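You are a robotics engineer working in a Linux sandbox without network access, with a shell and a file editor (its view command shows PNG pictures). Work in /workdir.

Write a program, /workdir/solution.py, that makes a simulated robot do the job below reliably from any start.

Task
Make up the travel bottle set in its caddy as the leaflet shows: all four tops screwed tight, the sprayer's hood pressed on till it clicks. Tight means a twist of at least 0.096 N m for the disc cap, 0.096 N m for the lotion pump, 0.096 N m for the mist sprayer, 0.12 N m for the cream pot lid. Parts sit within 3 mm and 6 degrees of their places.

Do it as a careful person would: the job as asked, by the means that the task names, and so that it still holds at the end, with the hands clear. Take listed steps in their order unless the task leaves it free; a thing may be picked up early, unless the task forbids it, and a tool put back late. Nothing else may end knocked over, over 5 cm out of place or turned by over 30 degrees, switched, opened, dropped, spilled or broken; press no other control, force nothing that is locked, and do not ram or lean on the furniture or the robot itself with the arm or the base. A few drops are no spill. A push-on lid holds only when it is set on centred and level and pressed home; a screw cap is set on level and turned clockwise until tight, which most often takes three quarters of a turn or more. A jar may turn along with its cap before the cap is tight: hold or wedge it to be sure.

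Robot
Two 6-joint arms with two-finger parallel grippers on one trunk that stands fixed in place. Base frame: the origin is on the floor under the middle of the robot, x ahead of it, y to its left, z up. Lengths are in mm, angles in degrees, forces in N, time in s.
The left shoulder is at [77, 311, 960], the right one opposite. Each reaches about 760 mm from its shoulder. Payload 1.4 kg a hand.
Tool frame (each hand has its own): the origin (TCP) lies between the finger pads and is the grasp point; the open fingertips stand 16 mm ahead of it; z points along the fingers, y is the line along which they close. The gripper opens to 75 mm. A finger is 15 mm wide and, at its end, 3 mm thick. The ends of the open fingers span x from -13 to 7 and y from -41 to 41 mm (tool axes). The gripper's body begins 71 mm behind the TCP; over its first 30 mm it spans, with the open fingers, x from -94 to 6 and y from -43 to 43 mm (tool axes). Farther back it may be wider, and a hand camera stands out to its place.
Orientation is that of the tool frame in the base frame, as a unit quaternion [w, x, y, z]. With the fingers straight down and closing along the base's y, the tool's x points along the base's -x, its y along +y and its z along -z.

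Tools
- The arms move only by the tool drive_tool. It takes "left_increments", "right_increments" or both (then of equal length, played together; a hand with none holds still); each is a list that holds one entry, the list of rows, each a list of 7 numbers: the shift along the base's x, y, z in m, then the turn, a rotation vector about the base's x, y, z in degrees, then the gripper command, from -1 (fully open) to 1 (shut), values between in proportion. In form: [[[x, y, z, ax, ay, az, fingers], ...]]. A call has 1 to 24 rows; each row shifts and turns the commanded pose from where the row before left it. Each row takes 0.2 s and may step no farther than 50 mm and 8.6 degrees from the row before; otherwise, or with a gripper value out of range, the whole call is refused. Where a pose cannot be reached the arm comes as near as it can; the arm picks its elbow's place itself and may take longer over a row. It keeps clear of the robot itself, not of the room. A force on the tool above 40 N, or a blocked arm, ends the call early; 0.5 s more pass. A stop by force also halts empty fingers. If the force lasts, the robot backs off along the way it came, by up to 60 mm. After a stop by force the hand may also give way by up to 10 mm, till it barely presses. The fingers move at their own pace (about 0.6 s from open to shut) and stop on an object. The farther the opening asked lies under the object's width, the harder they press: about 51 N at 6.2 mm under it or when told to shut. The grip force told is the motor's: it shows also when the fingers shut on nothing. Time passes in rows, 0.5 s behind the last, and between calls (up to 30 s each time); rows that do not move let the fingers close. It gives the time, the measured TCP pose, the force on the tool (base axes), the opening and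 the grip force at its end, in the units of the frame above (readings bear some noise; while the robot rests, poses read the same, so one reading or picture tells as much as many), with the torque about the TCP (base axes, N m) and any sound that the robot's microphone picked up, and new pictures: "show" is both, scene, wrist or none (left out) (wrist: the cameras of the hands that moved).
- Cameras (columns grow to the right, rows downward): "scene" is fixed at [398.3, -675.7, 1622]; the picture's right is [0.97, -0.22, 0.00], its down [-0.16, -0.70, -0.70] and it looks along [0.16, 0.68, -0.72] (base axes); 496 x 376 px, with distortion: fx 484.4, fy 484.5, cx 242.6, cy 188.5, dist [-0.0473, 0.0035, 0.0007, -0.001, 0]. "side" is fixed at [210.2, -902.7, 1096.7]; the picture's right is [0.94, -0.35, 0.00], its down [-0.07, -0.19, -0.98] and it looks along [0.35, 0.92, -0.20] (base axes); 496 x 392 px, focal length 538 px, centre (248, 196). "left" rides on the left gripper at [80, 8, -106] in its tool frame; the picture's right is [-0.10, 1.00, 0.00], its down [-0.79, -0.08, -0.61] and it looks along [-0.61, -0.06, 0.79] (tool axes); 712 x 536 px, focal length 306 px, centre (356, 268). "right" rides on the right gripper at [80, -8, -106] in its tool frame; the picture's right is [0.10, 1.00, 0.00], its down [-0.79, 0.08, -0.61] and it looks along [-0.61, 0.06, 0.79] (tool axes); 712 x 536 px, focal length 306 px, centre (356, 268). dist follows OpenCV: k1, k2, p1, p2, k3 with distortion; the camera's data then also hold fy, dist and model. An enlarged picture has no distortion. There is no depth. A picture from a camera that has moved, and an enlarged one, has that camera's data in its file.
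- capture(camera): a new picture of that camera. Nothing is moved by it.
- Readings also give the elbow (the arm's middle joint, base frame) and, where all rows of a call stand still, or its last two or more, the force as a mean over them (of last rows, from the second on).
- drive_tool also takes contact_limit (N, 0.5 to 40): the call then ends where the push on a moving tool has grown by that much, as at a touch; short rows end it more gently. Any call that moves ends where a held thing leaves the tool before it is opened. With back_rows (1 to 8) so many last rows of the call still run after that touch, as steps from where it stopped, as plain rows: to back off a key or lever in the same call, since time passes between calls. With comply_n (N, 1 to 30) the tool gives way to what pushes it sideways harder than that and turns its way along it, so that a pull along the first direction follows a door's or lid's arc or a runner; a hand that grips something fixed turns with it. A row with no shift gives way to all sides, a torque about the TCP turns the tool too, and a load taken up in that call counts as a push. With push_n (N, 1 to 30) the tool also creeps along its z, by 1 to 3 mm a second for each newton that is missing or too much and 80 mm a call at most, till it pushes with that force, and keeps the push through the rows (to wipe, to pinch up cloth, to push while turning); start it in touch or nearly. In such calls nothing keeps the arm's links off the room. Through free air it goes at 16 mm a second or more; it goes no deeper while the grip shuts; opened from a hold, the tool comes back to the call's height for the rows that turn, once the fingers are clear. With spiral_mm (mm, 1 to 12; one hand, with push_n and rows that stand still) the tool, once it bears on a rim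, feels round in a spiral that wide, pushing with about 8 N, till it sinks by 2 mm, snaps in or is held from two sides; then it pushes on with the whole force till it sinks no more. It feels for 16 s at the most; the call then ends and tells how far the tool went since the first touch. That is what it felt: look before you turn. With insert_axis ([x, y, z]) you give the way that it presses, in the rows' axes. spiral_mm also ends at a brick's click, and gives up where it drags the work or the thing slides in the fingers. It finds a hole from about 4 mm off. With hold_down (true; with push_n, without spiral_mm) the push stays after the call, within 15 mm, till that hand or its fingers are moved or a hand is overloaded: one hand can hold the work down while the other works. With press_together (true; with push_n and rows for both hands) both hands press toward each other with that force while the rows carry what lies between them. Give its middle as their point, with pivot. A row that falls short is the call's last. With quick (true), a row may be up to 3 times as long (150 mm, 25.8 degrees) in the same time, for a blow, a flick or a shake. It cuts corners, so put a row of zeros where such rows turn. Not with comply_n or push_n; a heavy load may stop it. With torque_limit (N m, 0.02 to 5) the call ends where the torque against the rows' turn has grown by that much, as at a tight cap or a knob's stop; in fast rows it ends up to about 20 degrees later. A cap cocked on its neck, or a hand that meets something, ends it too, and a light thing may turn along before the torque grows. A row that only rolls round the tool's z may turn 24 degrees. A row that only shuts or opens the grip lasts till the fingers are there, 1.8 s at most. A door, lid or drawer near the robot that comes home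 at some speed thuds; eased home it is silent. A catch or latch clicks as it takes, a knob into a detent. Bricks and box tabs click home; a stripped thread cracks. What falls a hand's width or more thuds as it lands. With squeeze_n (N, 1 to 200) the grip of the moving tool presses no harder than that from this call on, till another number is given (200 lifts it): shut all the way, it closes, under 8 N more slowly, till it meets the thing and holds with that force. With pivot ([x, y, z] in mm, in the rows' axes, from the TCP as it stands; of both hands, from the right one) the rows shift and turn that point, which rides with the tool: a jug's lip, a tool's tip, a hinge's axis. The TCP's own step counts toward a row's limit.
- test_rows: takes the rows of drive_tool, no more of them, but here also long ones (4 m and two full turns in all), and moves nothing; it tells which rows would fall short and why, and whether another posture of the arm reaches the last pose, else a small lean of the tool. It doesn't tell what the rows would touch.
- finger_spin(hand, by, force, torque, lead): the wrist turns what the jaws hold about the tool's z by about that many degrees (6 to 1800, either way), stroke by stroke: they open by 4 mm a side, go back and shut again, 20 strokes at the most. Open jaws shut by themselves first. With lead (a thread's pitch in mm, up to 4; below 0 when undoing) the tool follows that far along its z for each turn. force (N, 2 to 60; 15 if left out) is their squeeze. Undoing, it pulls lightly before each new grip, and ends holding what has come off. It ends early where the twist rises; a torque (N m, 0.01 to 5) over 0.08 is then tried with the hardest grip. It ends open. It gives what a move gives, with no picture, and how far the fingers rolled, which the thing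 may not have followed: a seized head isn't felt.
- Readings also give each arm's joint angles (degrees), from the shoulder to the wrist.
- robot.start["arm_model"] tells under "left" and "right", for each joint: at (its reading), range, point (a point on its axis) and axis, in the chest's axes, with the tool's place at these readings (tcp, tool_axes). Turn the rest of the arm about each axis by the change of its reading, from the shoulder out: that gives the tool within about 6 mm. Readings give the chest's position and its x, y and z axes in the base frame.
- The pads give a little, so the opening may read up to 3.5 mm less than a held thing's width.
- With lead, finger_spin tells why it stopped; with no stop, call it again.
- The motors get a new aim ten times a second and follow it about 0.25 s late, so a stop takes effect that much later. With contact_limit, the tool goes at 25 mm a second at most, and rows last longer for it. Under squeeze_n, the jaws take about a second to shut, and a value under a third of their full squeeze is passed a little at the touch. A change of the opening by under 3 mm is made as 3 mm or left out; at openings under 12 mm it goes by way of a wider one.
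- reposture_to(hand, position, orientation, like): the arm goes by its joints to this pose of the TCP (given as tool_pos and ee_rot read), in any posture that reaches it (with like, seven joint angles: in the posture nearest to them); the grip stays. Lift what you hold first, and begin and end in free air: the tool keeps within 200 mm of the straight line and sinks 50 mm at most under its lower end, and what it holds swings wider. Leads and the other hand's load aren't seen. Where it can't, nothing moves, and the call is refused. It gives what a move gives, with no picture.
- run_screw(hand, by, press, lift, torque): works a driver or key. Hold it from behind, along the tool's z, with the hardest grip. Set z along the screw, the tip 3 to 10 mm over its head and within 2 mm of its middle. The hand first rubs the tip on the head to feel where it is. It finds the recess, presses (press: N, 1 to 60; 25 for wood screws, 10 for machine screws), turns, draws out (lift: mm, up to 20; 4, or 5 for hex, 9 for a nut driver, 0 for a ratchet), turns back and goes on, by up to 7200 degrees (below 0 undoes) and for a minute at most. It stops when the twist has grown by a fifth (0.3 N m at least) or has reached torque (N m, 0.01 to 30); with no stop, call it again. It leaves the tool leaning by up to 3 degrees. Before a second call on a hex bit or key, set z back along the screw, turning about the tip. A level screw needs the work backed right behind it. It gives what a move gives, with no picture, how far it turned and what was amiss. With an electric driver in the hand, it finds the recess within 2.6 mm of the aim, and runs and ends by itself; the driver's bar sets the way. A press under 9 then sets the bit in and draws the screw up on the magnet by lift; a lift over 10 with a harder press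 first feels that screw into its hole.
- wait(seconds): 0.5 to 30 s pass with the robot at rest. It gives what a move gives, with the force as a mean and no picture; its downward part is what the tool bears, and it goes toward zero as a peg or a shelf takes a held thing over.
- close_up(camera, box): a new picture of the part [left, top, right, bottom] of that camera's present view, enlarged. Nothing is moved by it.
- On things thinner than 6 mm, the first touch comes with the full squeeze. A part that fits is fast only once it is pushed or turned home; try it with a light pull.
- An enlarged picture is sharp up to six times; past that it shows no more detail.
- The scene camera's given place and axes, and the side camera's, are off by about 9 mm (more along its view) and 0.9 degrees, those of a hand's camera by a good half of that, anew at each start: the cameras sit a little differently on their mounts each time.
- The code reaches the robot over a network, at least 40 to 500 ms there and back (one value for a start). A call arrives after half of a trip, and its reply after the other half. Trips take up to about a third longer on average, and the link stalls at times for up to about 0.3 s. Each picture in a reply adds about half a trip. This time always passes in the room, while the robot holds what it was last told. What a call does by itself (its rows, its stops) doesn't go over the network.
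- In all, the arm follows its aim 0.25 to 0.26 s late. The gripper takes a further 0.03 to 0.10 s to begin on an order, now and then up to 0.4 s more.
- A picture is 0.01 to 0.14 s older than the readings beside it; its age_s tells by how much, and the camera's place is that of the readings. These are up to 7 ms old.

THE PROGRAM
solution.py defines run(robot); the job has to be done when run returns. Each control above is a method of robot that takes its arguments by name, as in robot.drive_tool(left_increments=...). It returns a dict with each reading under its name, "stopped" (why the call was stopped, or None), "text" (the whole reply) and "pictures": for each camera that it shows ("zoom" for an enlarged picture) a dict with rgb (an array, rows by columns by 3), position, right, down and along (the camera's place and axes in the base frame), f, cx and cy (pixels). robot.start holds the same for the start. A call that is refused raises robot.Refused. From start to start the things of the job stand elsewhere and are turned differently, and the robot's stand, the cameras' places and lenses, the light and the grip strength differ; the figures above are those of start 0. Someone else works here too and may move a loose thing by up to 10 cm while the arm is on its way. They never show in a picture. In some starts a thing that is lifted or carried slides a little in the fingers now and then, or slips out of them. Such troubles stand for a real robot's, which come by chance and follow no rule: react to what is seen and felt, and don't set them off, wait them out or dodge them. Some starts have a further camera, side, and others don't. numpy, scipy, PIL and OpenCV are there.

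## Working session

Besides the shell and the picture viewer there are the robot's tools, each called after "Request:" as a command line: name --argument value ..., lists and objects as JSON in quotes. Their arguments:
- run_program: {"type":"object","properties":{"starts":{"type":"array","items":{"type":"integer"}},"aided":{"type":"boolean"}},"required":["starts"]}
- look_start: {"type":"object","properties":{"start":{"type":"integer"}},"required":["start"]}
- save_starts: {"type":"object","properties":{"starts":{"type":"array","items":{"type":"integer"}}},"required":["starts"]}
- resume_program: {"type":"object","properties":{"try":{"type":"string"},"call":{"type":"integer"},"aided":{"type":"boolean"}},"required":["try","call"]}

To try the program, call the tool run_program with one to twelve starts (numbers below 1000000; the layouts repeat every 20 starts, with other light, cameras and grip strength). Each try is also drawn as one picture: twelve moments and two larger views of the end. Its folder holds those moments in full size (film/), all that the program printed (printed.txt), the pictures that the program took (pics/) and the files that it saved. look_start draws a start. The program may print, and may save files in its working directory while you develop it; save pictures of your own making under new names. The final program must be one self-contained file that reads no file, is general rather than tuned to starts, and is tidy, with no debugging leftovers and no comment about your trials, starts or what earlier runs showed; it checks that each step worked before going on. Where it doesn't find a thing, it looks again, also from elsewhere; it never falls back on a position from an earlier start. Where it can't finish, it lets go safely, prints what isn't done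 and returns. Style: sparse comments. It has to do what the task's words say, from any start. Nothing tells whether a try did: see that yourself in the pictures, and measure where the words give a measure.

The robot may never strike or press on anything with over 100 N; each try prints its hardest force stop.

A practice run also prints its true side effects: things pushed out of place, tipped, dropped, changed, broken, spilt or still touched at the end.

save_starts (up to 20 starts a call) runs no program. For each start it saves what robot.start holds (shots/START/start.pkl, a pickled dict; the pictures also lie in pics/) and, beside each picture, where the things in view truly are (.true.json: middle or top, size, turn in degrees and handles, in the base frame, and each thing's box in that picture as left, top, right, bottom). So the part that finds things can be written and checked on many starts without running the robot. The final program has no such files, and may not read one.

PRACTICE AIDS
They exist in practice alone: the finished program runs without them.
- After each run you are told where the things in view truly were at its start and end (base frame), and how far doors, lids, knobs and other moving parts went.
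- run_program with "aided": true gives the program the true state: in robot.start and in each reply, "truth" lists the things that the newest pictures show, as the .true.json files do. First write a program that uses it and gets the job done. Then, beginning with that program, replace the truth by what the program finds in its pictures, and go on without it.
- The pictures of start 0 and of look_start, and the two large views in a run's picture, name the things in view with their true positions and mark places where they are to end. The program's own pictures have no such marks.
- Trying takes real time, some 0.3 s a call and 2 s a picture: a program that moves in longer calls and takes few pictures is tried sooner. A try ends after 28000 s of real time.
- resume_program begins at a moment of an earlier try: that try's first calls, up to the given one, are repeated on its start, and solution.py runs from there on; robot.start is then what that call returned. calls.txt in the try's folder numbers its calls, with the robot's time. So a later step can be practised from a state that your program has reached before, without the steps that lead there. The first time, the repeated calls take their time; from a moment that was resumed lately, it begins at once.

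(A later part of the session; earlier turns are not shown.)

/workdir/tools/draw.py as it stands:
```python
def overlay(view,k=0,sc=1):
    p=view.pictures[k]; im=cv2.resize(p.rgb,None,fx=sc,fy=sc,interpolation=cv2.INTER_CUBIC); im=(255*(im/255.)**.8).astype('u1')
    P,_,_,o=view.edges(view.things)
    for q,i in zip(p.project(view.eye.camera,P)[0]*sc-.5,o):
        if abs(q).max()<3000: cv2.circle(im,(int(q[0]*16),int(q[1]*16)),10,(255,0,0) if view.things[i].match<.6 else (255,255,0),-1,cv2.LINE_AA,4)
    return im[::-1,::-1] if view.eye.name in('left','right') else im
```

```bash
cd /workdir && cat src/d_arm.py src/e_scene.py
```

```text
# ---------------------------------------------------------------- the arms

UPPER_ARM, FOREARM, WRIST_LINK, WRIST_TO_TOOL = 264.0, 252.2, 73.9, np.array([44.6, 0.0, 166.1])
LOWEST = np.array([-140, -80, 30, -82, -80, -112])
HIGHEST = np.array([140, 110, 165, 82, 80, 112])


def hand_turn(heading, tilt):
    """Fingers down, then tilted forward and headed; they close level."""
    return rot(UP * heading) @ rot((0, -tilt, 0)) @ np.diag([-1.0, 1.0, -1.0])


def posture(shoulder, T):
    """Joint angles, joint axes and a point on each, for a pose of the tool."""
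    R = T[:3, :3]
    wrist = T[:3, 3] - R @ WRIST_TO_TOOL
    heading = np.arctan2(wrist[1] - shoulder[1], wrist[0] - shoulder[0])
    out = np.array([np.cos(heading), np.sin(heading), 0])
    side = np.array([-out[1], out[0], 0])
    link = unit(R[:, 2] - R[:, 2] @ side * side)
    knuckle, hinge = wrist - WRIST_LINK * link, shoulder + 20 * out
    r, z = (knuckle - hinge) @ out, (knuckle - hinge)[2]
    bend = np.arccos(np.clip((r * r + z * z - UPPER_ARM ** 2 - FOREARM ** 2) / (2 * UPPER_ARM * FOREARM), -1, 1))
    rise = np.arctan2(z, r) + np.arctan2(FOREARM * np.sin(bend), UPPER_ARM + FOREARM * np.cos(bend))
    elbow = hinge + UPPER_ARM * (np.cos(rise) * out + np.sin(rise) * UP)
    pitch, swing = np.arctan2(link @ out, -link[2]), np.cross(link, side)
    angles = np.degrees([heading, np.pi / 2 - rise, bend, np.pi / 2 + rise - bend - pitch,
                         np.arcsin(R[:, 2] @ side), np.arctan2(R[:, 1] @ swing, -R[:, 0] @ swing)])
    angles += (0, 0, 13.8, -13.8, 0, 0)
    return angles, np.array([UP, side, side, side, swing, R[:, 2]]), np.array([shoulder, hinge, elbow, knuckle, wrist, wrist])


class Arm:
    """One arm with its camera. T is where the tool truly is, by a model of how the readings err.

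    The model's terms: joint offsets, the base's pose, sag, backlash, the tool's pose, and a rest
    that fades as the arm moves on.
    """

    USUAL = np.r_[np.zeros(12), 0.03, 0.18, 0.31, 0.2, -0.13, -0.08, np.zeros(12)]
    SPREAD = np.r_[0.7, 1.2, 1.5, 3.5, 1.8, 3, 25, 25, 25, 0.6, 0.6, 1.5, 0.04, 0.1, 0.12, 0.4, 0.03, 0.04,
                   2, 1, 2.5, 0.3, 0.3, 0.3, 0.5, 0.5, 0.5, 0.1, 0.1, 0.1]

    def __init__(self, robot, name):
        self.robot, self.name, self.sign = robot, name, 1 if name == 'left' else -1
        self.shoulder = np.array(robot.start['chest position']) + (60, 300 * self.sign, 0)
        self.terms, self.terms_cov = self.USUAL.copy(), np.diag(self.SPREAD ** 2)
        self.play, self.reading, self.held = np.zeros(6), None, None
        self.white = np.array([-0.04, -0.01, 4.5])
        self.note(robot.start)
        self.mount = inv(self.reading) @ Picture(robot.start['pictures'][name]).given
        self.grip = self.opening

    @property
    def camera(self):
        return self.T @ self.mount

    def solids(self):
        return [(self.T, solid) for solid in hand_solids(round(self.opening))]

    def points(self, opening=None):
        return hand_points(round(self.opening if opening is None else opening), tuple(self.mount[:3, 3].round()))

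    def model(self, reading, play):
        """The true pose for a reading, and its slope in the model's terms."""
        _, axes, points = posture(self.shoulder, reading)
        place, x = reading[:3, 3], self.terms
        weights = [((points[1] + points[2]) / 2, 1.0), ((points[2] + points[3]) / 2, 0.8),
                   ((points[3] + points[4]) / 2, 0.4), (0.55 * points[4] + 0.45 * place, 1.0)]
        load = np.array([sum(np.cross(at - points[j], -0.00981 * mass * UP) @ axes[j] for at, mass in weights[j - 1:])
                         for j in range(1, 5)])
        offsets = x[:6] + np.r_[0, load * x[12:16], 0] + (play[0] * x[16], 0, 0, 0, play[4] * x[17], 0)
        T = reading @ pose(x[18:21], rot(x[21:24]))
        for R, point in zip(rot(axes * offsets[:, None])[::-1], points[::-1]):
            T = pose(point - R @ point, R) @ T
        T = nudged(shifted(turn_about(self.shoulder, x[9:12]) @ T, x[6:9]), x[24:])
        J = np.vstack([np.radians(np.cross(axes, place - points)).T, axes.T])
        base = np.eye(6)
        base[:3, 3:] = np.radians(np.cross(np.eye(3), place - self.shoulder)).T
        return T, np.c_[J, base, J[:, 1:5] * load, (J * play)[:, [0, 4]], np.kron(np.eye(2), T[:3, :3]), np.eye(6)]

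    def reading_for(self, T, play=None, rounds=3):
        reading = nudged(T, gap(self.reading, self.T))
        for _ in range(rounds):
            reading = nudged(reading, gap(T, self.model(reading, self.play if play is None else play)[0]))
        return reading

    def played(self, play, a, b):
        return np.clip(play + (posture(self.shoulder, b)[0] - posture(self.shoulder, a)[0]) / 0.15, -1, 1)

    def room(self, T):
        """Degrees to the nearest joint's limit at this pose; below 0 it is out of reach."""
        angles = posture(self.shoulder, self.reading_for(T, rounds=1))[0]
        return min((angles - LOWEST).min(), (HIGHEST - angles).min())

    def covariance(self):
        return self.slope @ self.terms_cov @ self.slope.T

    def loosen(self, keep, extra=0.0):
        self.terms[24:] *= keep
        self.terms_cov[24:] *= keep
        self.terms_cov[:, 24:] *= keep
        self.terms_cov[24:, 24:] += np.diag(self.SPREAD[24:] ** 2 * (1 - keep ** 2 + extra ** 2))

    def learn(self, expected, covariance):
        """Takes T, as a picture has placed it, into the model."""
        seen, before = self.T, self.covariance()
        gain = self.terms_cov @ self.slope.T @ np.linalg.inv(before)
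        for _ in range(3):
            self.terms += gain @ gap(seen, self.model(self.reading, self.play)[0])
        self.terms_cov -= gain @ (before - covariance) @ gain.T
        self.terms_cov = (self.terms_cov + self.terms_cov.T) / 2
        self.loosen(1.0, 0.3)
        self.T, self.slope = self.model(self.reading, self.play)

    def note(self, reply, via=None):
        w, x, y, z = reply[self.name + '_ee_rot']
        reading = pose(reply[self.name + '_tool_pos'], Rotation.from_quat([x, y, z, w]).as_matrix())
        if self.reading is not None:
            d = gap(reading, self.reading)
            self.play = self.played(self.play, self.reading if via is None else via, reading)
            self.loosen(np.exp(-(norm(d[:3]) + 3 * norm(d[3:])) / 120))
        self.reading, self.reply = reading, reply
        self.opening, self.squeeze = reply[self.name + '_opening'], reply[self.name + '_finger_force']
        self.force, self.torque = np.array(reply[self.name + '_contact_force']), np.array(reply[self.name + '_ft_torque'])
        self.T, self.slope = self.model(reading, self.play)

    def drive(self, nudges, **options):
        """Plays nudges of the commanded pose; gives the reason if the call was stopped."""
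        fingers = float(np.clip(1 - self.grip / 37.5, -1, 1))
        rows = [[*map(float, np.r_[d[:3] / 1000, d[3:]]), fingers] for d in nudges]
        for k in range(0, len(rows), 24):
            reply = self.robot.drive_tool(**{self.name + '_increments': [rows[k:k + 24]]}, **options)
            self.note(reply)
            if reply['stopped']:
                return reply['stopped']
        return None

    def follow(self, path, rest=1, **options):
        """Moves the tool through true poses."""
        readings, play = [self.reading], self.play
        for T in path:
            play = self.played(play, readings[-1], self.reading_for(T, play, 1))
            readings += between(readings[-1], self.reading_for(T, play), 45, 8)
        return self.drive([gap(b, a) for a, b in zip(readings, readings[1:])] + [np.zeros(6)] * rest, **options)

    def settle(self, T, shift=0.8, turn=0.5, tries=4):
        for _ in range(tries):
            d = gap(T, self.T)
            if norm(d[:3]) < shift and norm(d[3:]) < turn:
                break
            self.follow(between(self.T, T, 10, 3))

    def fingers(self, opening, squeeze=None):
        self.grip = opening
        self.drive([np.zeros(6)] * (6 if squeeze else 3), **({'squeeze_n': squeeze} if squeeze else {}))


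# ---------------------------------------------------------------- finding things

class Scene:
    """The robot and what it knows of the things."""

    def __init__(self, robot):
        self.robot = robot
        self.left, self.right = self.arms = Arm(robot, 'left'), Arm(robot, 'right')
        self.overhead = Eye('scene', Picture(robot.start['pictures']['scene']).given, 6, 0.5)
        self.things = [
            Thing('board', board_shape(), 180), Thing('caddy', caddy_shape(), 360), Thing('block', block_shape(), 180),
            *(Thing(colour, bottle_shape(colour), 90) for colour in ('green', 'orange', 'blue')),
            Thing('pot', pot_shape(), 90), Thing('disc', disc_shape()),
            Thing('lid', cup_shape('white', 21.15, 15.3, 16.2).finish(5)),
            Thing('hood', cup_shape('sky', 13.0, 23.9, 25.5).finish(3.5)),
            Thing('sprayer', sprayer_shape()), Thing('pump', pump_shape(), 360)]
        self.named = {t.name: t for t in self.things}
        self.board, self.caddy, self.block = self.things[:3]

    def picture(self, eye):
        return Picture(self.robot.capture(camera=eye.name)['pictures'][eye.name])

    def close_up(self, eye, whole, points):
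        """An enlarged picture round the points, or none where that gains little."""
        pixels = whole.project(eye.camera, points)[0].clip(0, whole.size)
        half = max(((pixels.max(0) - pixels.min(0)) / 2 + 12) / whole.size) * whole.size
        half = np.maximum(half, whole.size / 10)
        if half[0] > whole.size[0] / 3.2:
            return []
        middle = np.clip((pixels.max(0) + pixels.min(0)) / 2, half, whole.size - half)
        data = self.robot.close_up(camera=eye.name, box=[int(v) for v in (*(middle - half), *(middle + half))])
        data = data['pictures']['zoom']
        return [Picture(data, data['f'] / whole.f)]

    def look(self, eye, *things, detail=None):
        """Takes a picture and fits the scene to it. The things named may have shifted a little."""
        view, expected = View(eye, [self.picture(eye)], self.things), eye.T
        view.balance()
        spread = np.sqrt(np.diag(eye.covariance()))
        if spread[:3].max() > 1.3 or spread[3:].max() > 0.35:
            view.aim()
            view.balance()
        for thing in things:
            view.snap(thing, 2 * np.array(thing.slack))
        if detail is not None:
            view.pictures += self.close_up(eye, view.picture, detail())
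        eye.learn(expected, view.fit(expected))
        return view

    def find_board(self):
        """Finds the grey board on the wooden table in the overhead picture."""
        picture, camera = self.picture(self.overhead), self.overhead.camera
        hue = cv2.GaussianBlur(picture.tones[..., :2], (0, 0), 1.5) - self.overhead.white[:2]
        grey = np.exp(-(hue ** 2).sum(2) / 0.04) - np.exp(-((hue - (0.27, -0.45)) ** 2).sum(2) / 0.08)
        origin = np.zeros(3)

        def score(draws, out):
            nudges = np.c_[draws[:, :3], 0 * draws[:, :2], draws[:, 3]]
            total = 0
            for side in (-1, 1):
                pixels = picture.project(camera, scatter(rim(side * out, 30), origin, nudges))[0]
                total = total - side * (grey[picture.index(pixels)] * picture.inside(pixels)).mean(1) / 2
            return total
        places = grid(range(380, 780, 20), range(-400, 401, 20), range(660, 860, 40), range(-40, 41, 5))
        best = places[np.concatenate([score(part, 20) for part in np.array_split(places, 20)]).argmax()]
        best = best + seek(lambda d: score(best + d, 12) + score(best + d, 5), (15, 15, 25, 3))[0]
        if score(best[None], 10)[0] < 0.35:
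            return False
        self.board.put(upright(best[:3], best[3]), None, FIXED)
        return True

    def ground(self, places):
        """The height of the board, or of the table beside it, under the places."""
        on = (np.abs(apply(inv(self.board.T), places)[..., :2]) < BOARD[:2]).all(-1)
        return self.board.place[2] - BOARD[2] * ~on

    def search(self, views, thing):
        """Searches the views for the thing, standing anywhere. Gives whether it was found."""
        if thing.name in ('pump', 'sprayer'):
            places = apply(self.block.T, grid((0,), range(-60, 61, 2), (BLOCK_HEIGHT,)))
        else:
            step = 10 if thing in (self.caddy, self.block) else 6
            places = apply(self.board.T, grid(range(-190, 191, step), range(-330, 331, step), (0,)))
            places[:, 2] = self.ground(places)
        for other in self.things[3:]:
            if other is not thing and other.local is not None:
                places = places[np.linalg.norm(places - other.place, axis=1) > 20]
        reach = {'caddy': 60, 'block': 60}.get(thing.name, thing.period / 2)
        yaws = yaw_of(self.board.T) + (np.arange(-reach, reach, 10 if reach == 60 else 30) if reach else np.zeros(1))
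        rates, best = [view.evidence(thing, 200) for view in views], (-1, None)
        for yaw in yaws:
            turns = np.tile(rot(UP * yaw), (len(places), 1, 1))
            gain = sum(rate(places, turns)[0] for rate in rates)
            if gain.max() > best[0]:
                best = gain.max(), upright(places[gain.argmax()], yaw)
        if best[0] < 0.4:
            return False
        thing.put(best[1], None, STANDING)
        clearest = views[np.argmax([rate(best[1][None, :3, 3], best[1][None, :3, :3])[0][0] for rate in rates])]
        clearest.snap(thing, (4, 4, 0.02, 0.02, 0.02, 10 if thing.period else 0.02))
        return True

    def find_mount(self, arm):
        """Finds where the camera sits on the hand, from the outline of the fingers."""
        eye = Eye(arm.name, arm.mount, 6, 0.35)
        for opening in (75, 0):
            arm.fingers(opening)
            picture, expected = self.picture(arm), eye.T
            if opening:
                P = grid((6,), range(-75, 76, 2), range(-45, 40, 2))
                inside, near = (hidden(eye.T[:3, 3], P, [(np.eye(4), s) for s in hand_solids(opening)], m) for m in (-0.1, -9))
                P, sides = P[near], np.where(inside[near], 1 / inside.sum(), -1 / (near & ~inside).sum())
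                dark = -np.clip(picture.tones[..., 2], 3.9, 4.6)

                def score(shifts):
                    return dark[picture.index(picture.project(eye.T, P - shifts[:, None])[0])] @ sides
                eye.T = shifted(eye.T, seek(score, (7, 7, 7))[0])
            fingers = Thing('fingers', finger_shape(opening))
            fingers.put(np.eye(4), None, FIXED)
            eye.learn(expected, View(eye, [picture], [fingers]).fit(expected, (7, 5, 4, 3, 2, 2)))
            if fingers.match < 0.7:
                return False
        arm.mount = eye.T
        return True
```

```bash
cd /workdir && cat src/f_motion.py tools/dev.py tools/x1.py tools/build.sh
```

```text
# ---------------------------------------------------------------- moving among the things

PAD_CORNER = np.array([6.0, 0.0, 16.0])


def grip_pose(place, heading, tilt, height, past):
    """The tool's pose with the pads' lowest corner so high over a place, and so far past it."""
    R = hand_turn(heading, tilt)
    return pose(place + height * UP + past * rot(UP * heading)[:, 0] - R @ PAD_CORNER, R)


class Mover(Scene):

    def clearance(self, arm, T, opening=None, ignore=(), load=True):
        """The least gap between the hand, with what it holds, and anything else."""
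        P = arm.points(opening)
        if arm.held and load:
            shape = arm.held.shape
            tube = grid((0,), (0,), range(-int(TUBE), 0, 6)) if arm.held.name in ('pump', 'sprayer') else np.zeros((0, 3))
            P = np.vstack([P, apply(arm.held.local, np.vstack([shape.spots, shape.corners, tube]))])
        P = apply(T, P)
        least = min(40.0, P[:, 2].min() - self.board.place[2] + BOARD[2])
        for thing in self.things:
            if thing.local is not None and thing not in ignore and arm not in thing.line():
                Q = apply(inv(thing.T), P)
                Q = Q[((Q > thing.shape.corners.min(0) - least) & (Q < thing.shape.corners.max(0) + least)).all(1)]
                if len(Q):
                    least = min([least] + [solid.distance(Q).min() for solid in thing.shape.solids])
        return least

    def route(self, arm, goal, margin=14):
        """The lowest clear way to the goal: up, across and down."""
        start = arm.T
        ends = [min(margin, self.clearance(arm, T) - 1.5) for T in (start, goal)]
        for lift in (None, 0, 15, 30, 50, 75, 100, 130):
            for back in (0, 40):
                stops = [start, goal]
                if lift is not None:
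                    z = max(start[2, 3], goal[2, 3]) + lift
                    stops[1:1] = [shifted(T, (z - T[2, 3]) * UP - back * unit(T[:3, 2] * (1, 1, 0))) for T in stops]
                legs = [between(a, b) for a, b in zip(stops, stops[1:]) if norm(gap(a, b)) > 1]
                path = [T for leg in legs for T in leg]
                needs = [min([margin] + [end + 0.15 * norm(T[:3, 3] - at[:3, 3]) for end, at in zip(ends, (start, goal))])
                         for T in path]
                if all(self.clearance(arm, T) >= need and arm.room(T) > -3 for T, need in zip(path, needs)):
                    return path
        raise Trouble(f'no clear way for the {arm.name} arm')

    def travel(self, arm, goal):
        path = self.route(arm, goal)
        stopped = arm.follow(path) if path else None
        if stopped:
            raise Trouble(f'the {arm.name} arm was stopped: {stopped}')

    def over_board(self, arm, x, y, z, heading, tilt):
        """A pose over the board; y and the heading are mirrored for the right arm."""
        return pose(apply(self.board.T, (x, y * arm.sign, z)), hand_turn(heading * arm.sign, tilt))

    def park(self, arm):
        self.travel(arm, pose(arm.shoulder + (310, 70 * arm.sign, 20), hand_turn(0, 60)))

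    def survey(self):
        """Calibrates both hands and finds all things."""
        for arm in self.arms:
            arm.follow(between(arm.T, pose(arm.shoulder + (330, 60 * arm.sign, 30), hand_turn(0, 70)), 30, 6))
            if not self.find_mount(arm):
                raise Trouble(f"the {arm.name} hand's fingers were not seen")
        if not self.find_board():
            raise Trouble('the board was not found')
        views = []
        for arm in self.arms:
            for stand in ((-165, 130, 230, -20, 12), (-60, 150, 200, -20, 18), (-130, 60, 190, 5, 30)):
                self.travel(arm, self.over_board(arm, *stand))
                views.append(self.look(arm).freeze())
            self.park(arm)
        for thing in self.things[1:]:
            if not self.search(views, thing):
                raise Trouble(f'the {thing.name} was not found')
        for view in views:
            view.fit(view.eye.T)


# ================================================================ dev hooks
import pickle, time, os, traceback, sys
np.set_printoptions(precision=2, suppress=True, linewidth=220)
exec(open('/workdir/tools/draw.py').read())
LOG = open('log.txt', 'w')
def say(*a): print(*a, file=LOG, flush=True)
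class Spy:
    def __init__(s, robot):
        s.r, s.start, s.Refused, s.n, s.t = robot, robot.start, robot.Refused, 0, 0
        s.f = open('calls.pkl', 'wb'); s.keep('start', {}, robot.start)
    def keep(s, name, k, r):
        r = dict(r); r['pictures'] = {c: {a: b for a, b in p.items() if a != 'rgb'} for c, p in (r.get('pictures') or {}).items()}
        pickle.dump((name, k, r), s.f); s.f.flush()
    def __getattr__(s, name):
        def call(**k):
            r = getattr(s.r, name)(**k); s.n += 1; s.keep(name, k, r); s.t = r.get('time', s.t)
            extra = {a: b for a, b in r.items() if a not in s.start and a not in ('truth',) and b}
            if r.get('stopped') or (extra and name not in('capture','close_up')): say('  #%d' % s.n, name, 'stopped:', r.get('stopped'), extra)
            return r
        return call
_look = Scene.look
def look(self, eye, *things, **k):
    T0, before = eye.T, {t: t.T for t in self.things if t.local is not None}; t0 = time.time()
    v = _look(self, eye, *things, **k); n = self.robot.n
    say('#%d t=%.0f look %s innov' % (n, self.robot.t, eye.name), gap(eye.T, T0), ' '.join('%s:%.2f/%d%s' % (t.name, t.match, t.support, gap(t.T, before[t]).round(1) if t in things or t.parent is eye else '') for t in v.things if t.support and (t in things or t.match < .6 or t.parent is eye or t is self.board)), '%.1fs' % (time.time() - t0))
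    os.makedirs('ov', exist_ok=True)
    cv2.imwrite('ov/%03d.jpg' % n, np.hstack([overlay(v, i) for i in range(len(v.pictures))])[:, :, ::-1], [1, 85])
    return v
Scene.look = look
def save_state(S, tag):
    pickle.dump(dict(n=S.robot.n, things={t.name: (t.local, t.parent and t.parent.name, t.slack) for t in S.things},
        arms={a.name: {k: (v if k != 'held' else v and v.name) for k, v in vars(a).items() if k not in ('robot', 'reply')} for a in S.arms}, over=vars(S.overhead),
        extra={k: v for k, v in vars(S).items() if k in ('home', 'done')}), open('state_%s.pkl' % tag, 'wb'))
    say('STATE', tag, 'call', S.robot.n)
def load_state(S, path):
    d = pickle.load(open(path, 'rb')); nodes = {**S.named, 'left': S.left, 'right': S.right, None: None}
    for k, (l, p, sl) in d['things'].items(): S.named[k].local, S.named[k].parent, S.named[k].slack = l, nodes[p], sl
    for a in S.arms: vars(a).update(d['arms'][a.name]); a.held = nodes[a.held]
    vars(S.overhead).update(d['over']); vars(S).update(d['extra'])
def guarded(f):
    def run(robot):
        try: f(Spy(robot))
        except Exception: say(traceback.format_exc()); print(traceback.format_exc()[-300:])
    return run
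def st(a,tag=''): say('   ',tag,'#%d'%a.robot.n,a.T[:3,3],'F',a.force,'M',a.torque,'open',a.opening,a.squeeze)
@guarded
def run(robot):
    S=Mover(robot); S.survey(); B=inv(S.board.T)
    say({t.name:(apply(B,t.place)+(575,25,0)).round(1).tolist()+[round(yaw_of(t.T)-yaw_of(S.board.T),1)] for t in S.things})
    a=S.left
    for name in ('green','orange','blue','pot'):
        t=S.named[name]; tilt=50; h=42 if name!='pot' else 24
        a.grip=62
        hd=lambda: wrap(yaw_of(t.T),90)
        G=lambda: grip_pose(t.place,hd(),tilt,h,8)
        S.travel(a,G()@pose((0,0,-55))); S.look(a,t)
        a.follow(between(a.T,G(),10,3)); st(a,'in'); say('   err',gap(G(),a.T)); S.look(a,t); a.settle(G()); say('   err',gap(G(),a.T))
        a.fingers(0,20); st(a,'grip'); t.put(t.T,a,HELD); a.held=t; S.look(a,t)
        a.follow(between(a.T,shifted(a.T,40*UP),10)); st(a,'lift')
        y,half,top=POCKETS[name]
        def goal(z): return S.caddy.T@upright((0,y,z),90*round((yaw_of(t.T)-yaw_of(S.caddy.T))/90))@inv(t.local)
        say('room',a.room(goal(top+12)),a.room(goal(6)))
        S.travel(a,goal(top+14)); say('   err',gap(goal(top+14),a.T)); S.look(a,t,S.caddy)
        a.follow(between(a.T,goal(top+6),5,2)); say('   err',gap(goal(top+6),a.T)); a.settle(goal(top+5)); S.look(a,t,S.caddy); say('   err',gap(goal(top+5),a.T)); a.settle(goal(top+4))
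        for z in list(np.arange(top-2,8,-6))+[6.5,5]:
            a.follow(between(a.T,goal(z),3,2)); st(a,'z%.0f'%z); say('   err',gap(goal(z),a.T))
        S.look(a,t,S.caddy); say('seat',gap(t.T,goal(6)@t.local))
        a.fingers(54); a.held=None; t.put(t.T,S.caddy,SEATED); a.follow(between(a.T,a.T@pose((0,0,-60)),10)); S.look(a,t,S.caddy)
        say('rel',(inv(S.caddy.T)@t.T)[:3,3],rotvec((inv(S.caddy.T)@t.T)[:3,:3]))
    save_state(S,'seated')
    a.grip=0; P=apply(S.board.T,(-100,120,0)); G=grip_pose(P,-20,20,12,0)
    S.travel(a,G); S.look(a); a.settle(G)
    for z in np.arange(8,-7,-1.5):
        a.follow([nudged(a.T,np.array([0,0,-1.5,0,0,0.]))]); say('touch',apply(a.T,PAD_CORNER)[2]-P[2],a.force)
        if z<2.5: S.look(a); say('   seen',apply(a.T,PAD_CORNER)[2]-P[2])
    a.follow(between(a.T,shifted(a.T,60*UP)))
#!/bin/bash
# usage: build.sh [extra files...]  -> solution.py
cd /workdir; cat src/[a-h]_*.py "$@" > solution.py; python -c "import ast;ast.parse(open('solution.py').read())"
```

```bash
cd /workdir && grep -v "drive_tool stopped: None" runs/008_start0/log.txt | cut -c1-260
```

```text
#13 t=21 look left innov [ -2.06   0.89 -16.93   1.13   0.83   0.12] board:0.90/227 1.5s
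#15 t=24 look left innov [-0.71 -0.6   0.4  -0.21  0.23  0.12] board:0.87/181 1.4s
#17 t=27 look left innov [-0.65 -1.1  -1.6  -0.12  0.06 -0.17] board:0.71/156 1.2s
#20 t=36 look right innov [ -3.23 -16.5  -23.88  -1.29   1.98   2.22] board:0.85/228 1.4s
#22 t=40 look right innov [-1.55  0.84  1.98 -0.15  0.03  0.07] board:0.81/192 1.6s
#24 t=43 look right innov [-0.77  0.52 -0.18 -0.27 -0.14  0.08] board:0.64/161 1.2s
{'board': [575.0, 25.0, 0.0, np.float64(0.0)], 'caddy': [656.8, 109.3, -0.0, np.float64(1.0)], 'block': [660.0, -148.0, -0.0, np.float64(0.7)], 'green': [499.2, 233.5, -0.0, np.float64(0.8)], 'orange': [499.5, 158.1, -0.0, np.float64(0.7)], 'blue': [499.8, 82.
#27 t=78 look left innov [-1.91 -1.49 -1.5  -0.17 -0.01 -0.02] board:1.00/53 green:0.86/208[ 2.6  0.8  0.   0.   0.  -0.7] 2.0s
    in #28 [495.65 229.2  782.11] F [-0.2 -0.5 -0.8] M [ 0.01  0.03 -0.03] open 62.3 0.0
   err [ 2.62  1.59 -0.64  0.25 -0.04 -0.48]
#29 t=82 look left innov [-0.05 -0.87 -0.3  -0.08 -0.04 -0.14] board:1.00/46 green:0.86/160[ 0.3  0.3  0.   0.  -0.  -0.2] 1.0s
   err [-0.98 -0.49  0.37 -0.1   0.11 -0.09]
    grip #34 [499.13 231.84 780.82] F [0.4 1.2 0.6] M [ 0.   -0.01  0.  ] open 33.4 19.7
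#35 t=92 look left innov [ 0.12  0.59 -0.02  0.05 -0.06  0.07] board:1.00/45 green:0.88/151[ 0.5  0.1  0.5 -0.8 -1.6 -0.1] 1.3s
    lift #36 [495.09 233.13 812.85] F [-0.4 -0.3 -0.6] M [ 0.01 -0.03  0.  ] open 33.4 19.6
room 47.0323771877821 49.416235438709336
   err [-2.56  0.87 -7.66  0.49  0.56 -0.26]
#38 t=98 look left innov [ 0.09 -0.02  2.15 -0.13 -0.22 -0.02] board:0.69/29 caddy:0.88/457[ 0.5  2.4 -0.  -0.   0.   0.6] green:0.63/188[ 10.3  -0.9  -4.6  -0.5 -10.8  -1. ] 1.4s
   err [-0.32  1.32  0.93 -0.29  0.32  0.37]
#41 t=102 look left innov [-0.06 -1.27 -0.32 -0.01 -0.04 -0.08] board:0.98/41 caddy:0.94/542[ 0.1 -2.4  0.  -0.   0.  -0.1] green:0.89/193[ 6.6 -0.3 -0.7  0.5 -9.7  1. ] 1.4s
   err [ 4.21 -1.59  0.38 -0.67  9.45 -1.22]
    z32 #46 [653.2  202.81 824.06] F [-2.7  0.9 -0.1] M [ 0.02 -0.01 -0.02] open 33.4 19.5
   err [ 5.54 -1.83 -4.47  0.    0.69 -0.24]
    z26 #47 [649.35 203.51 814.44] F [-0.9  0.5  3.7] M [0.04 0.24 0.02] open 33.4 19.3
   err [ 9.4  -2.53 -0.85 -0.28 -0.83 -0.21]
    z20 #48 [656.95 202.38 822.47] F [-1.5  0.7  5.6] M [0.14 0.08 0.02] open 33.4 18.7
   err [  1.79  -1.4  -14.87   0.07   1.28   0.02]
    z14 #49 [667.89 199.79 829.42] F [-3.8  0.5  3.7] M [-0.02  0.13 -0.02] open 33.4 19.6
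   err [ -9.15   1.19 -27.82   0.79   4.35   0.13]
    z6 #50 [671.47 199.12 809.44] F [-2.2  0.5  6.2] M [-0.01  0.22 -0.02] open 33.4 19.0
   err [-12.73   1.86 -15.14   0.83   4.34   0.01]
    z5 #51 [674.68 198.69 800.47] F [-5.1  0.7  6.4] M [-0.01  0.11  0.05] open 33.4 19.1
   err [-15.95   2.29  -7.68   0.92   4.8   -0.14]
#52 t=120 look left innov [-0.97 -0.06  2.07  0.08  0.02 -0.05] board:0.40/47 caddy:0.68/502[ 1.6 -3.1 -0.  -0.  -0.   0.5] green:0.63/179[-2.9  2.5 10.3  2.3 12.8 -0.5] 1.7s
seat [17.59  2.32 16.69  1.36  8.05 -0.89]
#55 t=125 look left innov [-0.07  0.19  0.5  -0.12  0.02  0.04] board:0.32/84 caddy:0.45/652[-15.6   6.5  -0.    0.    0.    0.5] green:0.27/179[-15.5   6.5   0.    0.5  -0.8   0.8] 1.5s
rel [-30.19 105.57 -24.96] [ 3.19 18.16 -0.32]
#57 t=131 look left innov [-0.18 -1.66 -0.3  -0.    0.16 -0.22] board:0.96/71 green:0.21/95 orange:0.83/208[ 0.6  0.2 -0.   0.  -0.  -0.5] 1.1s
    in #58 [497.58 152.73 782.72] F [-1.   0.6  1.4] M [ 0.02  0.02 -0.03] open 62.5 0.0
   err [-0.61  3.34 -1.27 -0.48  0.12 -0.19]
#59 t=134 look left innov [ 0.21  0.85  0.22  0.02 -0.12  0.08] board:0.98/45 green:0.16/49 orange:0.90/161[-0.4 -0.5  0.  -0.   0.   0.7] 1.2s
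   err [ 1.58 -0.29  0.96  0.02 -0.14 -0.2 ]
    grip #64 [495.01 155.67 780.49] F [0.1 0.6 0.1] M [-0.01  0.    0.  ] open 33.4 20.0
#65 t=143 look left innov [ 0.11  0.48 -0.36  0.05 -0.    0.03] board:1.00/45 green:0.25/64 orange:0.89/149[ 1.9  0.6  0.7  0.3 -1.5  0.8] 1.6s
    lift #66 [494.12 156.28 815.19] F [-0.1  0.4 -1.5] M [ 0.02 -0.03 -0.02] open 33.4 19.5
room 43.07710068431339 45.58558175780183
   err [-2.59  0.69 -6.87  0.41  0.86 -0.21]
#68 t=149 look left innov [-0.13 -0.28 -0.83 -0.01  0.08 -0.09] board:1.00/42 caddy:0.88/513[-0.7  0.5  0.   0.  -0.   0.2] green:0.25/145 orange:0.93/149[-0.4 -0.6 -0.8 -0.2  0.2 -0.4] 1.5s
   err [ 0.05 -0.86 -0.82  0.13 -0.05 -0.2 ]
#72 t=154 look left innov [ 0.18  0.39  0.47 -0.04 -0.06  0.02] board:1.00/26 caddy:0.91/519[-0.4 -0.1 -0.   0.  -0.  -0.1] green:0.31/177 orange:0.93/147[-2.3  0.7  0.2  0.1  1.6  0.6] 1.5s
   err [ 0.36 -1.07 -0.51 -0.29 -1.55 -0.49]
    z32 #77 [645.26 138.34 818.6 ] F [ 0.   0.7 -0.6] M [ 0.    0.01 -0.01] open 33.4 19.7
   err [-1.24  1.03 -6.97  0.23  0.48 -0.05]
    z26 #78 [644.49 138.73 811.36] F [-0.1 -0.1  2.9] M [0.01 0.08 0.01] open 33.4 20.0
   err [-0.47  0.63 -5.73  0.18  0.9   0.23]
    z20 #79 [644.43 138.88 810.01] F [-4.1  0.9  4.7] M [0.05 0.18 0.04] open 33.4 20.3
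   err [ -0.42   0.49 -10.37   0.08   0.74   0.24]
    z14 #80 [648.26 138.51 808.49] F [-4.8  0.9  6.5] M [0.06 0.24 0.04] open 33.4 20.2
   err [ -4.24   0.86 -14.86   0.02   1.09  -0.09]
    z6 #81 [655.11 137.48 790.97] F [-4.1  0.9  7.5] M [0.08 0.08 0.03] open 33.4 20.5
   err [-11.09   1.88  -4.64   0.47   2.68  -0.64]
    z5 #82 [654.78 137.2  791.16] F [ 0.  -0.4  4.1] M [ 0.04 -0.01  0.05] open 33.4 20.4
   err [-10.77   2.16  -6.32   0.59   2.8   -0.54]
#83 t=173 look left innov [-0.06 -0.05  0.74 -0.05  0.01  0.01] board:0.08/12 caddy:0.38/496[-3.3 -3.2 -0.   0.   0.  -1.1] green:0.17/150 orange:0.88/110[-11.7  -0.4   8.1  -0.3  14.   -1.2] 1.4s
seat [ 4.43  0.11 13.55 -0.78 11.26  0.52]
#86 t=178 look left innov [ 0.25 -0.16 -1.05  0.07  0.03 -0.01] board:0.97/36 caddy:0.80/489[ 6.7  2.6  0.  -0.  -0.   0.4] green:0.26/105 orange:0.21/135[6.2 2.3 1.2 0.8 1.2 1.1] 1.2s
rel [-21.22  36.16  -9.52] [ 0.87 18.27  0.71]
#88 t=183 look left innov [ 0.27  0.39 -0.05  0.14  0.08  0.05] board:1.00/60 green:0.20/147 orange:0.42/76 blue:0.80/208[ 1.5 -0.8  0.  -0.   0.  -0.1] 1.3s
    in #89 [493.5   81.74 780.14] F [-0.1 -0.2  0.3] M [ 0.04  0.01 -0.01] open 62.5 0.2
   err [ 2.89 -1.79  1.32 -0.34 -0.42 -0.47]
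#90 t=186 look left innov [ 0.18 -0.    0.15 -0.07 -0.07  0.01] board:0.98/46 green:0.27/138 orange:0.54/39 blue:0.86/161[ 0.2  0.5 -0.  -0.  -0.   0.2] 1.1s
   err [-0.25  0.12  0.83 -0.09  0.03  0.13]
    grip #95 [496.11  80.53 779.5 ] F [0.6 0.4 0.2] M [-0.04 -0.01 -0.01] open 33.4 19.9
#96 t=195 look left innov [ 0.05  0.13 -0.24 -0.01  0.03 -0.01] board:0.98/41 green:0.28/138 orange:0.35/63 blue:0.89/149[ 0.9 -0.2  0.5 -0.1 -1.5  0.1] 1.4s
    lift #97 [493.77  82.28 814.52] F [-1.   0.9 -1.3] M [ 0.   -0.01 -0.03] open 33.4 20.2
room 28.095164157168938 31.162714454442053
   err [-1.36 -0.46 -6.58  0.29  0.71 -0.26]
#99 t=201 look left innov [ 0.33  0.   -0.22 -0.03 -0.03 -0.02] board:0.97/33 caddy:0.91/414[-1.   1.1  0.  -0.  -0.   0.1] green:0.28/108 orange:0.37/172 blue:0.90/183[ 1.4 -0.1 -1.4 -0.1 -1.4 -0.2] 1.3s
   err [-0.46 -0.1  -0.06 -0.25  0.45  0.07]
#102 t=205 look left innov [ 0.09 -0.01 -0.17  0.04  0.02 -0.02] board:0.95/22 caddy:0.86/433[0.2 0.  0.  0.  0.  0.1] green:0.30/122 orange:0.32/163 blue:0.90/183[-0.   0.1 -0.2  0.   0.1  0.2] 1.4s
   err [-0.13  0.6  -0.07 -0.07 -0.21  0.08]
    z32 #107 [648.5   75.99 814.98] F [ 1.5 -1.2 -0.2] M [ 0.02  0.03 -0.01] open 33.4 19.5
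   err [-0.3  -0.37 -3.12  0.01  0.15  0.04]
    z26 #108 [649.18  74.79 812.54] F [ 0.5  0.2 -0.1] M [ 0.01  0.01 -0.02] open 33.4 19.5
   err [-0.99  0.83 -6.68  0.28  0.65 -0.02]
    z20 #109 [648.52  75.19 801.46] F [-0.6  0.4 -0.1] M [ 0.01 -0.02 -0.01] open 33.4 19.6
   err [-0.33  0.44 -1.61  0.02  0.15  0.08]
    z14 #110 [649.05  74.98 794.83] F [ 4.  -1.6 -0.5] M [ 0.04  0.07 -0.01] open 33.4 19.5
   err [-0.86  0.65 -0.97  0.13  0.41  0.05]
    z6 #111 [648.48  75.29 788.16] F [-1.7  0.9 -0.2] M [ 0.01 -0.01  0.  ] open 33.4 20.0
   err [-0.29  0.34 -1.6   0.01  0.16  0.13]
    z5 #112 [649.01  75.06 786.35] F [-2.   0.5  0.5] M [ 0.04 -0.02 -0.02] open 33.4 19.6
   err [-0.83  0.57 -1.3   0.12  0.16 -0.08]
#113 t=221 look left innov [ 0.13 -0.02  0.02 -0.   -0.04  0.  ] board:1.00/18 caddy:0.85/499[ 0.2 -0.3 -0.  -0.  -0.   0. ] green:0.17/117 orange:0.32/160 blue:0.90/157[ 0.  -0.   0.   0.  -0.  -0.1] 1.5s
seat [ 0.76 -0.46  0.34 -0.12 -0.15 -0.06]
#116 t=226 look left innov [ 0.04 -0.08 -0.75  0.08  0.01 -0.02] board:1.00/27 caddy:0.86/550[ 0.7 -0.3  0.   0.  -0.  -0.2] green:0.29/171 orange:0.55/147 blue:0.84/205[ 0.3  0.4  1.   0.6 -0.1  1.2] 1.3s
rel [  0.07 -31.93   5.95] [ 0.46 -0.24  1.2 ]
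#118 t=230 look left innov [ 0.38  0.14  0.63  0.14 -0.08  0.04] board:0.98/56 green:0.39/149 orange:0.48/164 pot:0.74/266[-0.9  0.5 -0.  -0.  -0.   0.2] lid:0.51/138 1.1s
    in #119 [494.11   1.85 759.54] F [-1.6  2.1  0.9] M [ 0.   -0.01  0.02] open 62.5 0.1
   err [ 0.14 -1.67  3.92 -0.28  0.31 -0.29]
#120 t=233 look left innov [-0.01  0.05 -0.14 -0.04  0.15 -0.  ] board:0.83/35 green:0.19/139 orange:0.36/129 pot:0.89/210[ 1.  -0.2  0.  -0.   0.  -0.5] 1.2s
   err [ 1.11 -0.88  0.21  0.12 -0.13  0.31]
    grip #125 [494.02   0.98 764.05] F [-0.6  0.6  1.3] M [-0.01 -0.03  0.02] open 41.6 19.4
#126 t=242 look left innov [-0.07 -0.17 -0.38  0.05  0.05 -0.03] board:0.90/30 green:0.23/141 orange:0.25/148 pot:0.95/259[-1.2  0.4  0.  -0.1  0.5  0.3] 1.3s
    lift #127 [491.25   2.91 797.98] F [-0.6 -0.9 -0.9] M [0.   0.04 0.01] open 41.6 19.7
room 13.165152407063587 15.337732336572408
   err [ 0.85 -0.55 -4.52  0.33  0.29 -0.22]
#129 t=248 look left innov [ 0.49 -0.07 -0.73  0.01 -0.04  0.01] board:1.00/19 caddy:0.74/373[-0.2  0.5  0.  -0.  -0.  -0.4] orange:0.29/124 pot:0.96/258[ 0.4  0.1 -0.8  0.3  0.   0.2] 1.7s
   err [-1.76  2.33 -1.6   0.44  0.23 -0.06]
#133 t=254 look left innov [ 0.01  0.05 -0.88  0.1   0.04 -0.01] board:1.00/17 caddy:0.78/353[ 0.4  0.   0.  -0.   0.   0.2] orange:0.18/115 pot:0.95/257[ 0.   0.  -0.9  0.   0.1 -0.1] 1.4s
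   err [ 0.48  0.35  0.39 -0.13 -0.18  0.4 ]
    z24 #138 [650.65   9.31 794.34] F [0.2 0.7 0.5] M [0.03 0.03 0.  ] open 41.6 20.4
   err [-1.52  0.33 -6.84  0.21  0.42 -0.  ]
    z18 #139 [650.06   9.23 786.27] F [ 3.4 -3.1  1.1] M [ 0.02  0.08 -0.03] open 41.6 19.7
   err [-0.93  0.41 -4.76  0.17  0.33 -0.09]
    z12 #140 [648.42  10.62 770.86] F [-1.2  0.6 -0.1] M [0.01 0.   0.  ] open 41.6 20.3
   err [ 0.71 -0.98  4.64 -0.28 -0.32 -0.11]
    z6 #141 [649.79   9.74 770.46] F [ 0.3 -0.1 -0.2] M [0.02 0.03 0.01] open 41.6 19.8
   err [-0.66 -0.1  -0.25 -0.02  0.03 -0.15]
    z5 #142 [649.85   9.77 769.95] F [0.5 0.8 0.1] M [-0.02  0.01 -0.01] open 41.6 20.1
   err [-0.73 -0.13 -1.25 -0.02  0.08 -0.14]
#143 t=268 look left innov [ 0.08 -0.22  0.53 -0.06 -0.05  0.01] board:1.00/13 caddy:0.70/364[ 0.3  0.7 -0.   0.  -0.   0.2] orange:0.13/84 pot:0.87/242[ 1.8 -1.2  0.8 -1.1 -0.8 -1.1] 1.5s
seat [ 1.85 -1.71  1.03 -1.11 -0.86 -1.2 ]
#146 t=273 look left innov [ 0.27  0.15 -0.61  0.11 -0.06  0.01] board:1.00/16 caddy:0.79/442[-0.  -1.  -0.  -0.  -0.  -0.2] green:0.33/60 orange:0.38/170 pot:0.81/243[-0.2  0.1 -1.8  1.   0.5  0.9] 1.2s
rel [  1.9  -98.92   5.18] [-0.24 -0.35 -0.08]
STATE seated call 146
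#148 t=277 look left innov [-0.48  0.71 -0.93 -0.04  0.18  0.08] board:1.00/112 green:0.21/42 lid:0.58/114 0.7s
touch 11.623657840329543 [-0.2 -0.3  0.9]
touch 9.746080975436826 [ 0.1  0.4 -0.1]
touch 8.782773182234905 [-0.4  0.   0.9]
touch 7.640136952480248 [ 1.8 -0.3 -0.4]
touch 5.035813002689224 [ 0.4 -0.6  0.1]
#158 t=288 look left innov [-0.06 -0.49  0.14  0.   -0.06 -0.15] board:0.99/105 green:0.28/39 lid:0.50/107 0.8s
   seen 5.176612690455272
touch 4.259822277265016 [-0.3 -0.2  1.6]
#160 t=290 look left innov [ 0.05 -0.09  0.12 -0.01 -0.02 -0.03] board:1.00/104 green:0.24/38 lid:0.53/105 0.7s
   seen 4.3809221049623375
touch 2.988177433110195 [ 0.3 -0.3  1.4]
#162 t=292 look left innov [-0.12 -0.01  0.12 -0.01 -0.03 -0.02] board:1.00/103 green:0.29/38 lid:0.58/104 1.0s
   seen 3.1076312191514717
touch 2.8780770655972674 [0.9 1.1 1.7]
#164 t=293 look left innov [ 0.04  0.01  0.1  -0.01  0.   -0.01] board:1.00/103 green:0.24/38 lid:0.59/104 1.4s
   seen 2.97971076920453
touch 2.781447611232238 [-1.4  1.3  2.3]
#166 t=295 look left innov [ 0.03  0.02  0.14 -0.   -0.01 -0.  ] board:1.00/103 green:0.29/38 lid:0.59/104 0.8s
   seen 2.9211227923136676
touch 2.820920738417044 [-0.8  0.4  2.2]
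#168 t=297 look left innov [-0.04  0.02  0.08  0.   -0.01 -0.01] board:1.00/103 green:0.21/38 lid:0.57/104 0.8s
   seen 2.9011218506116165
```

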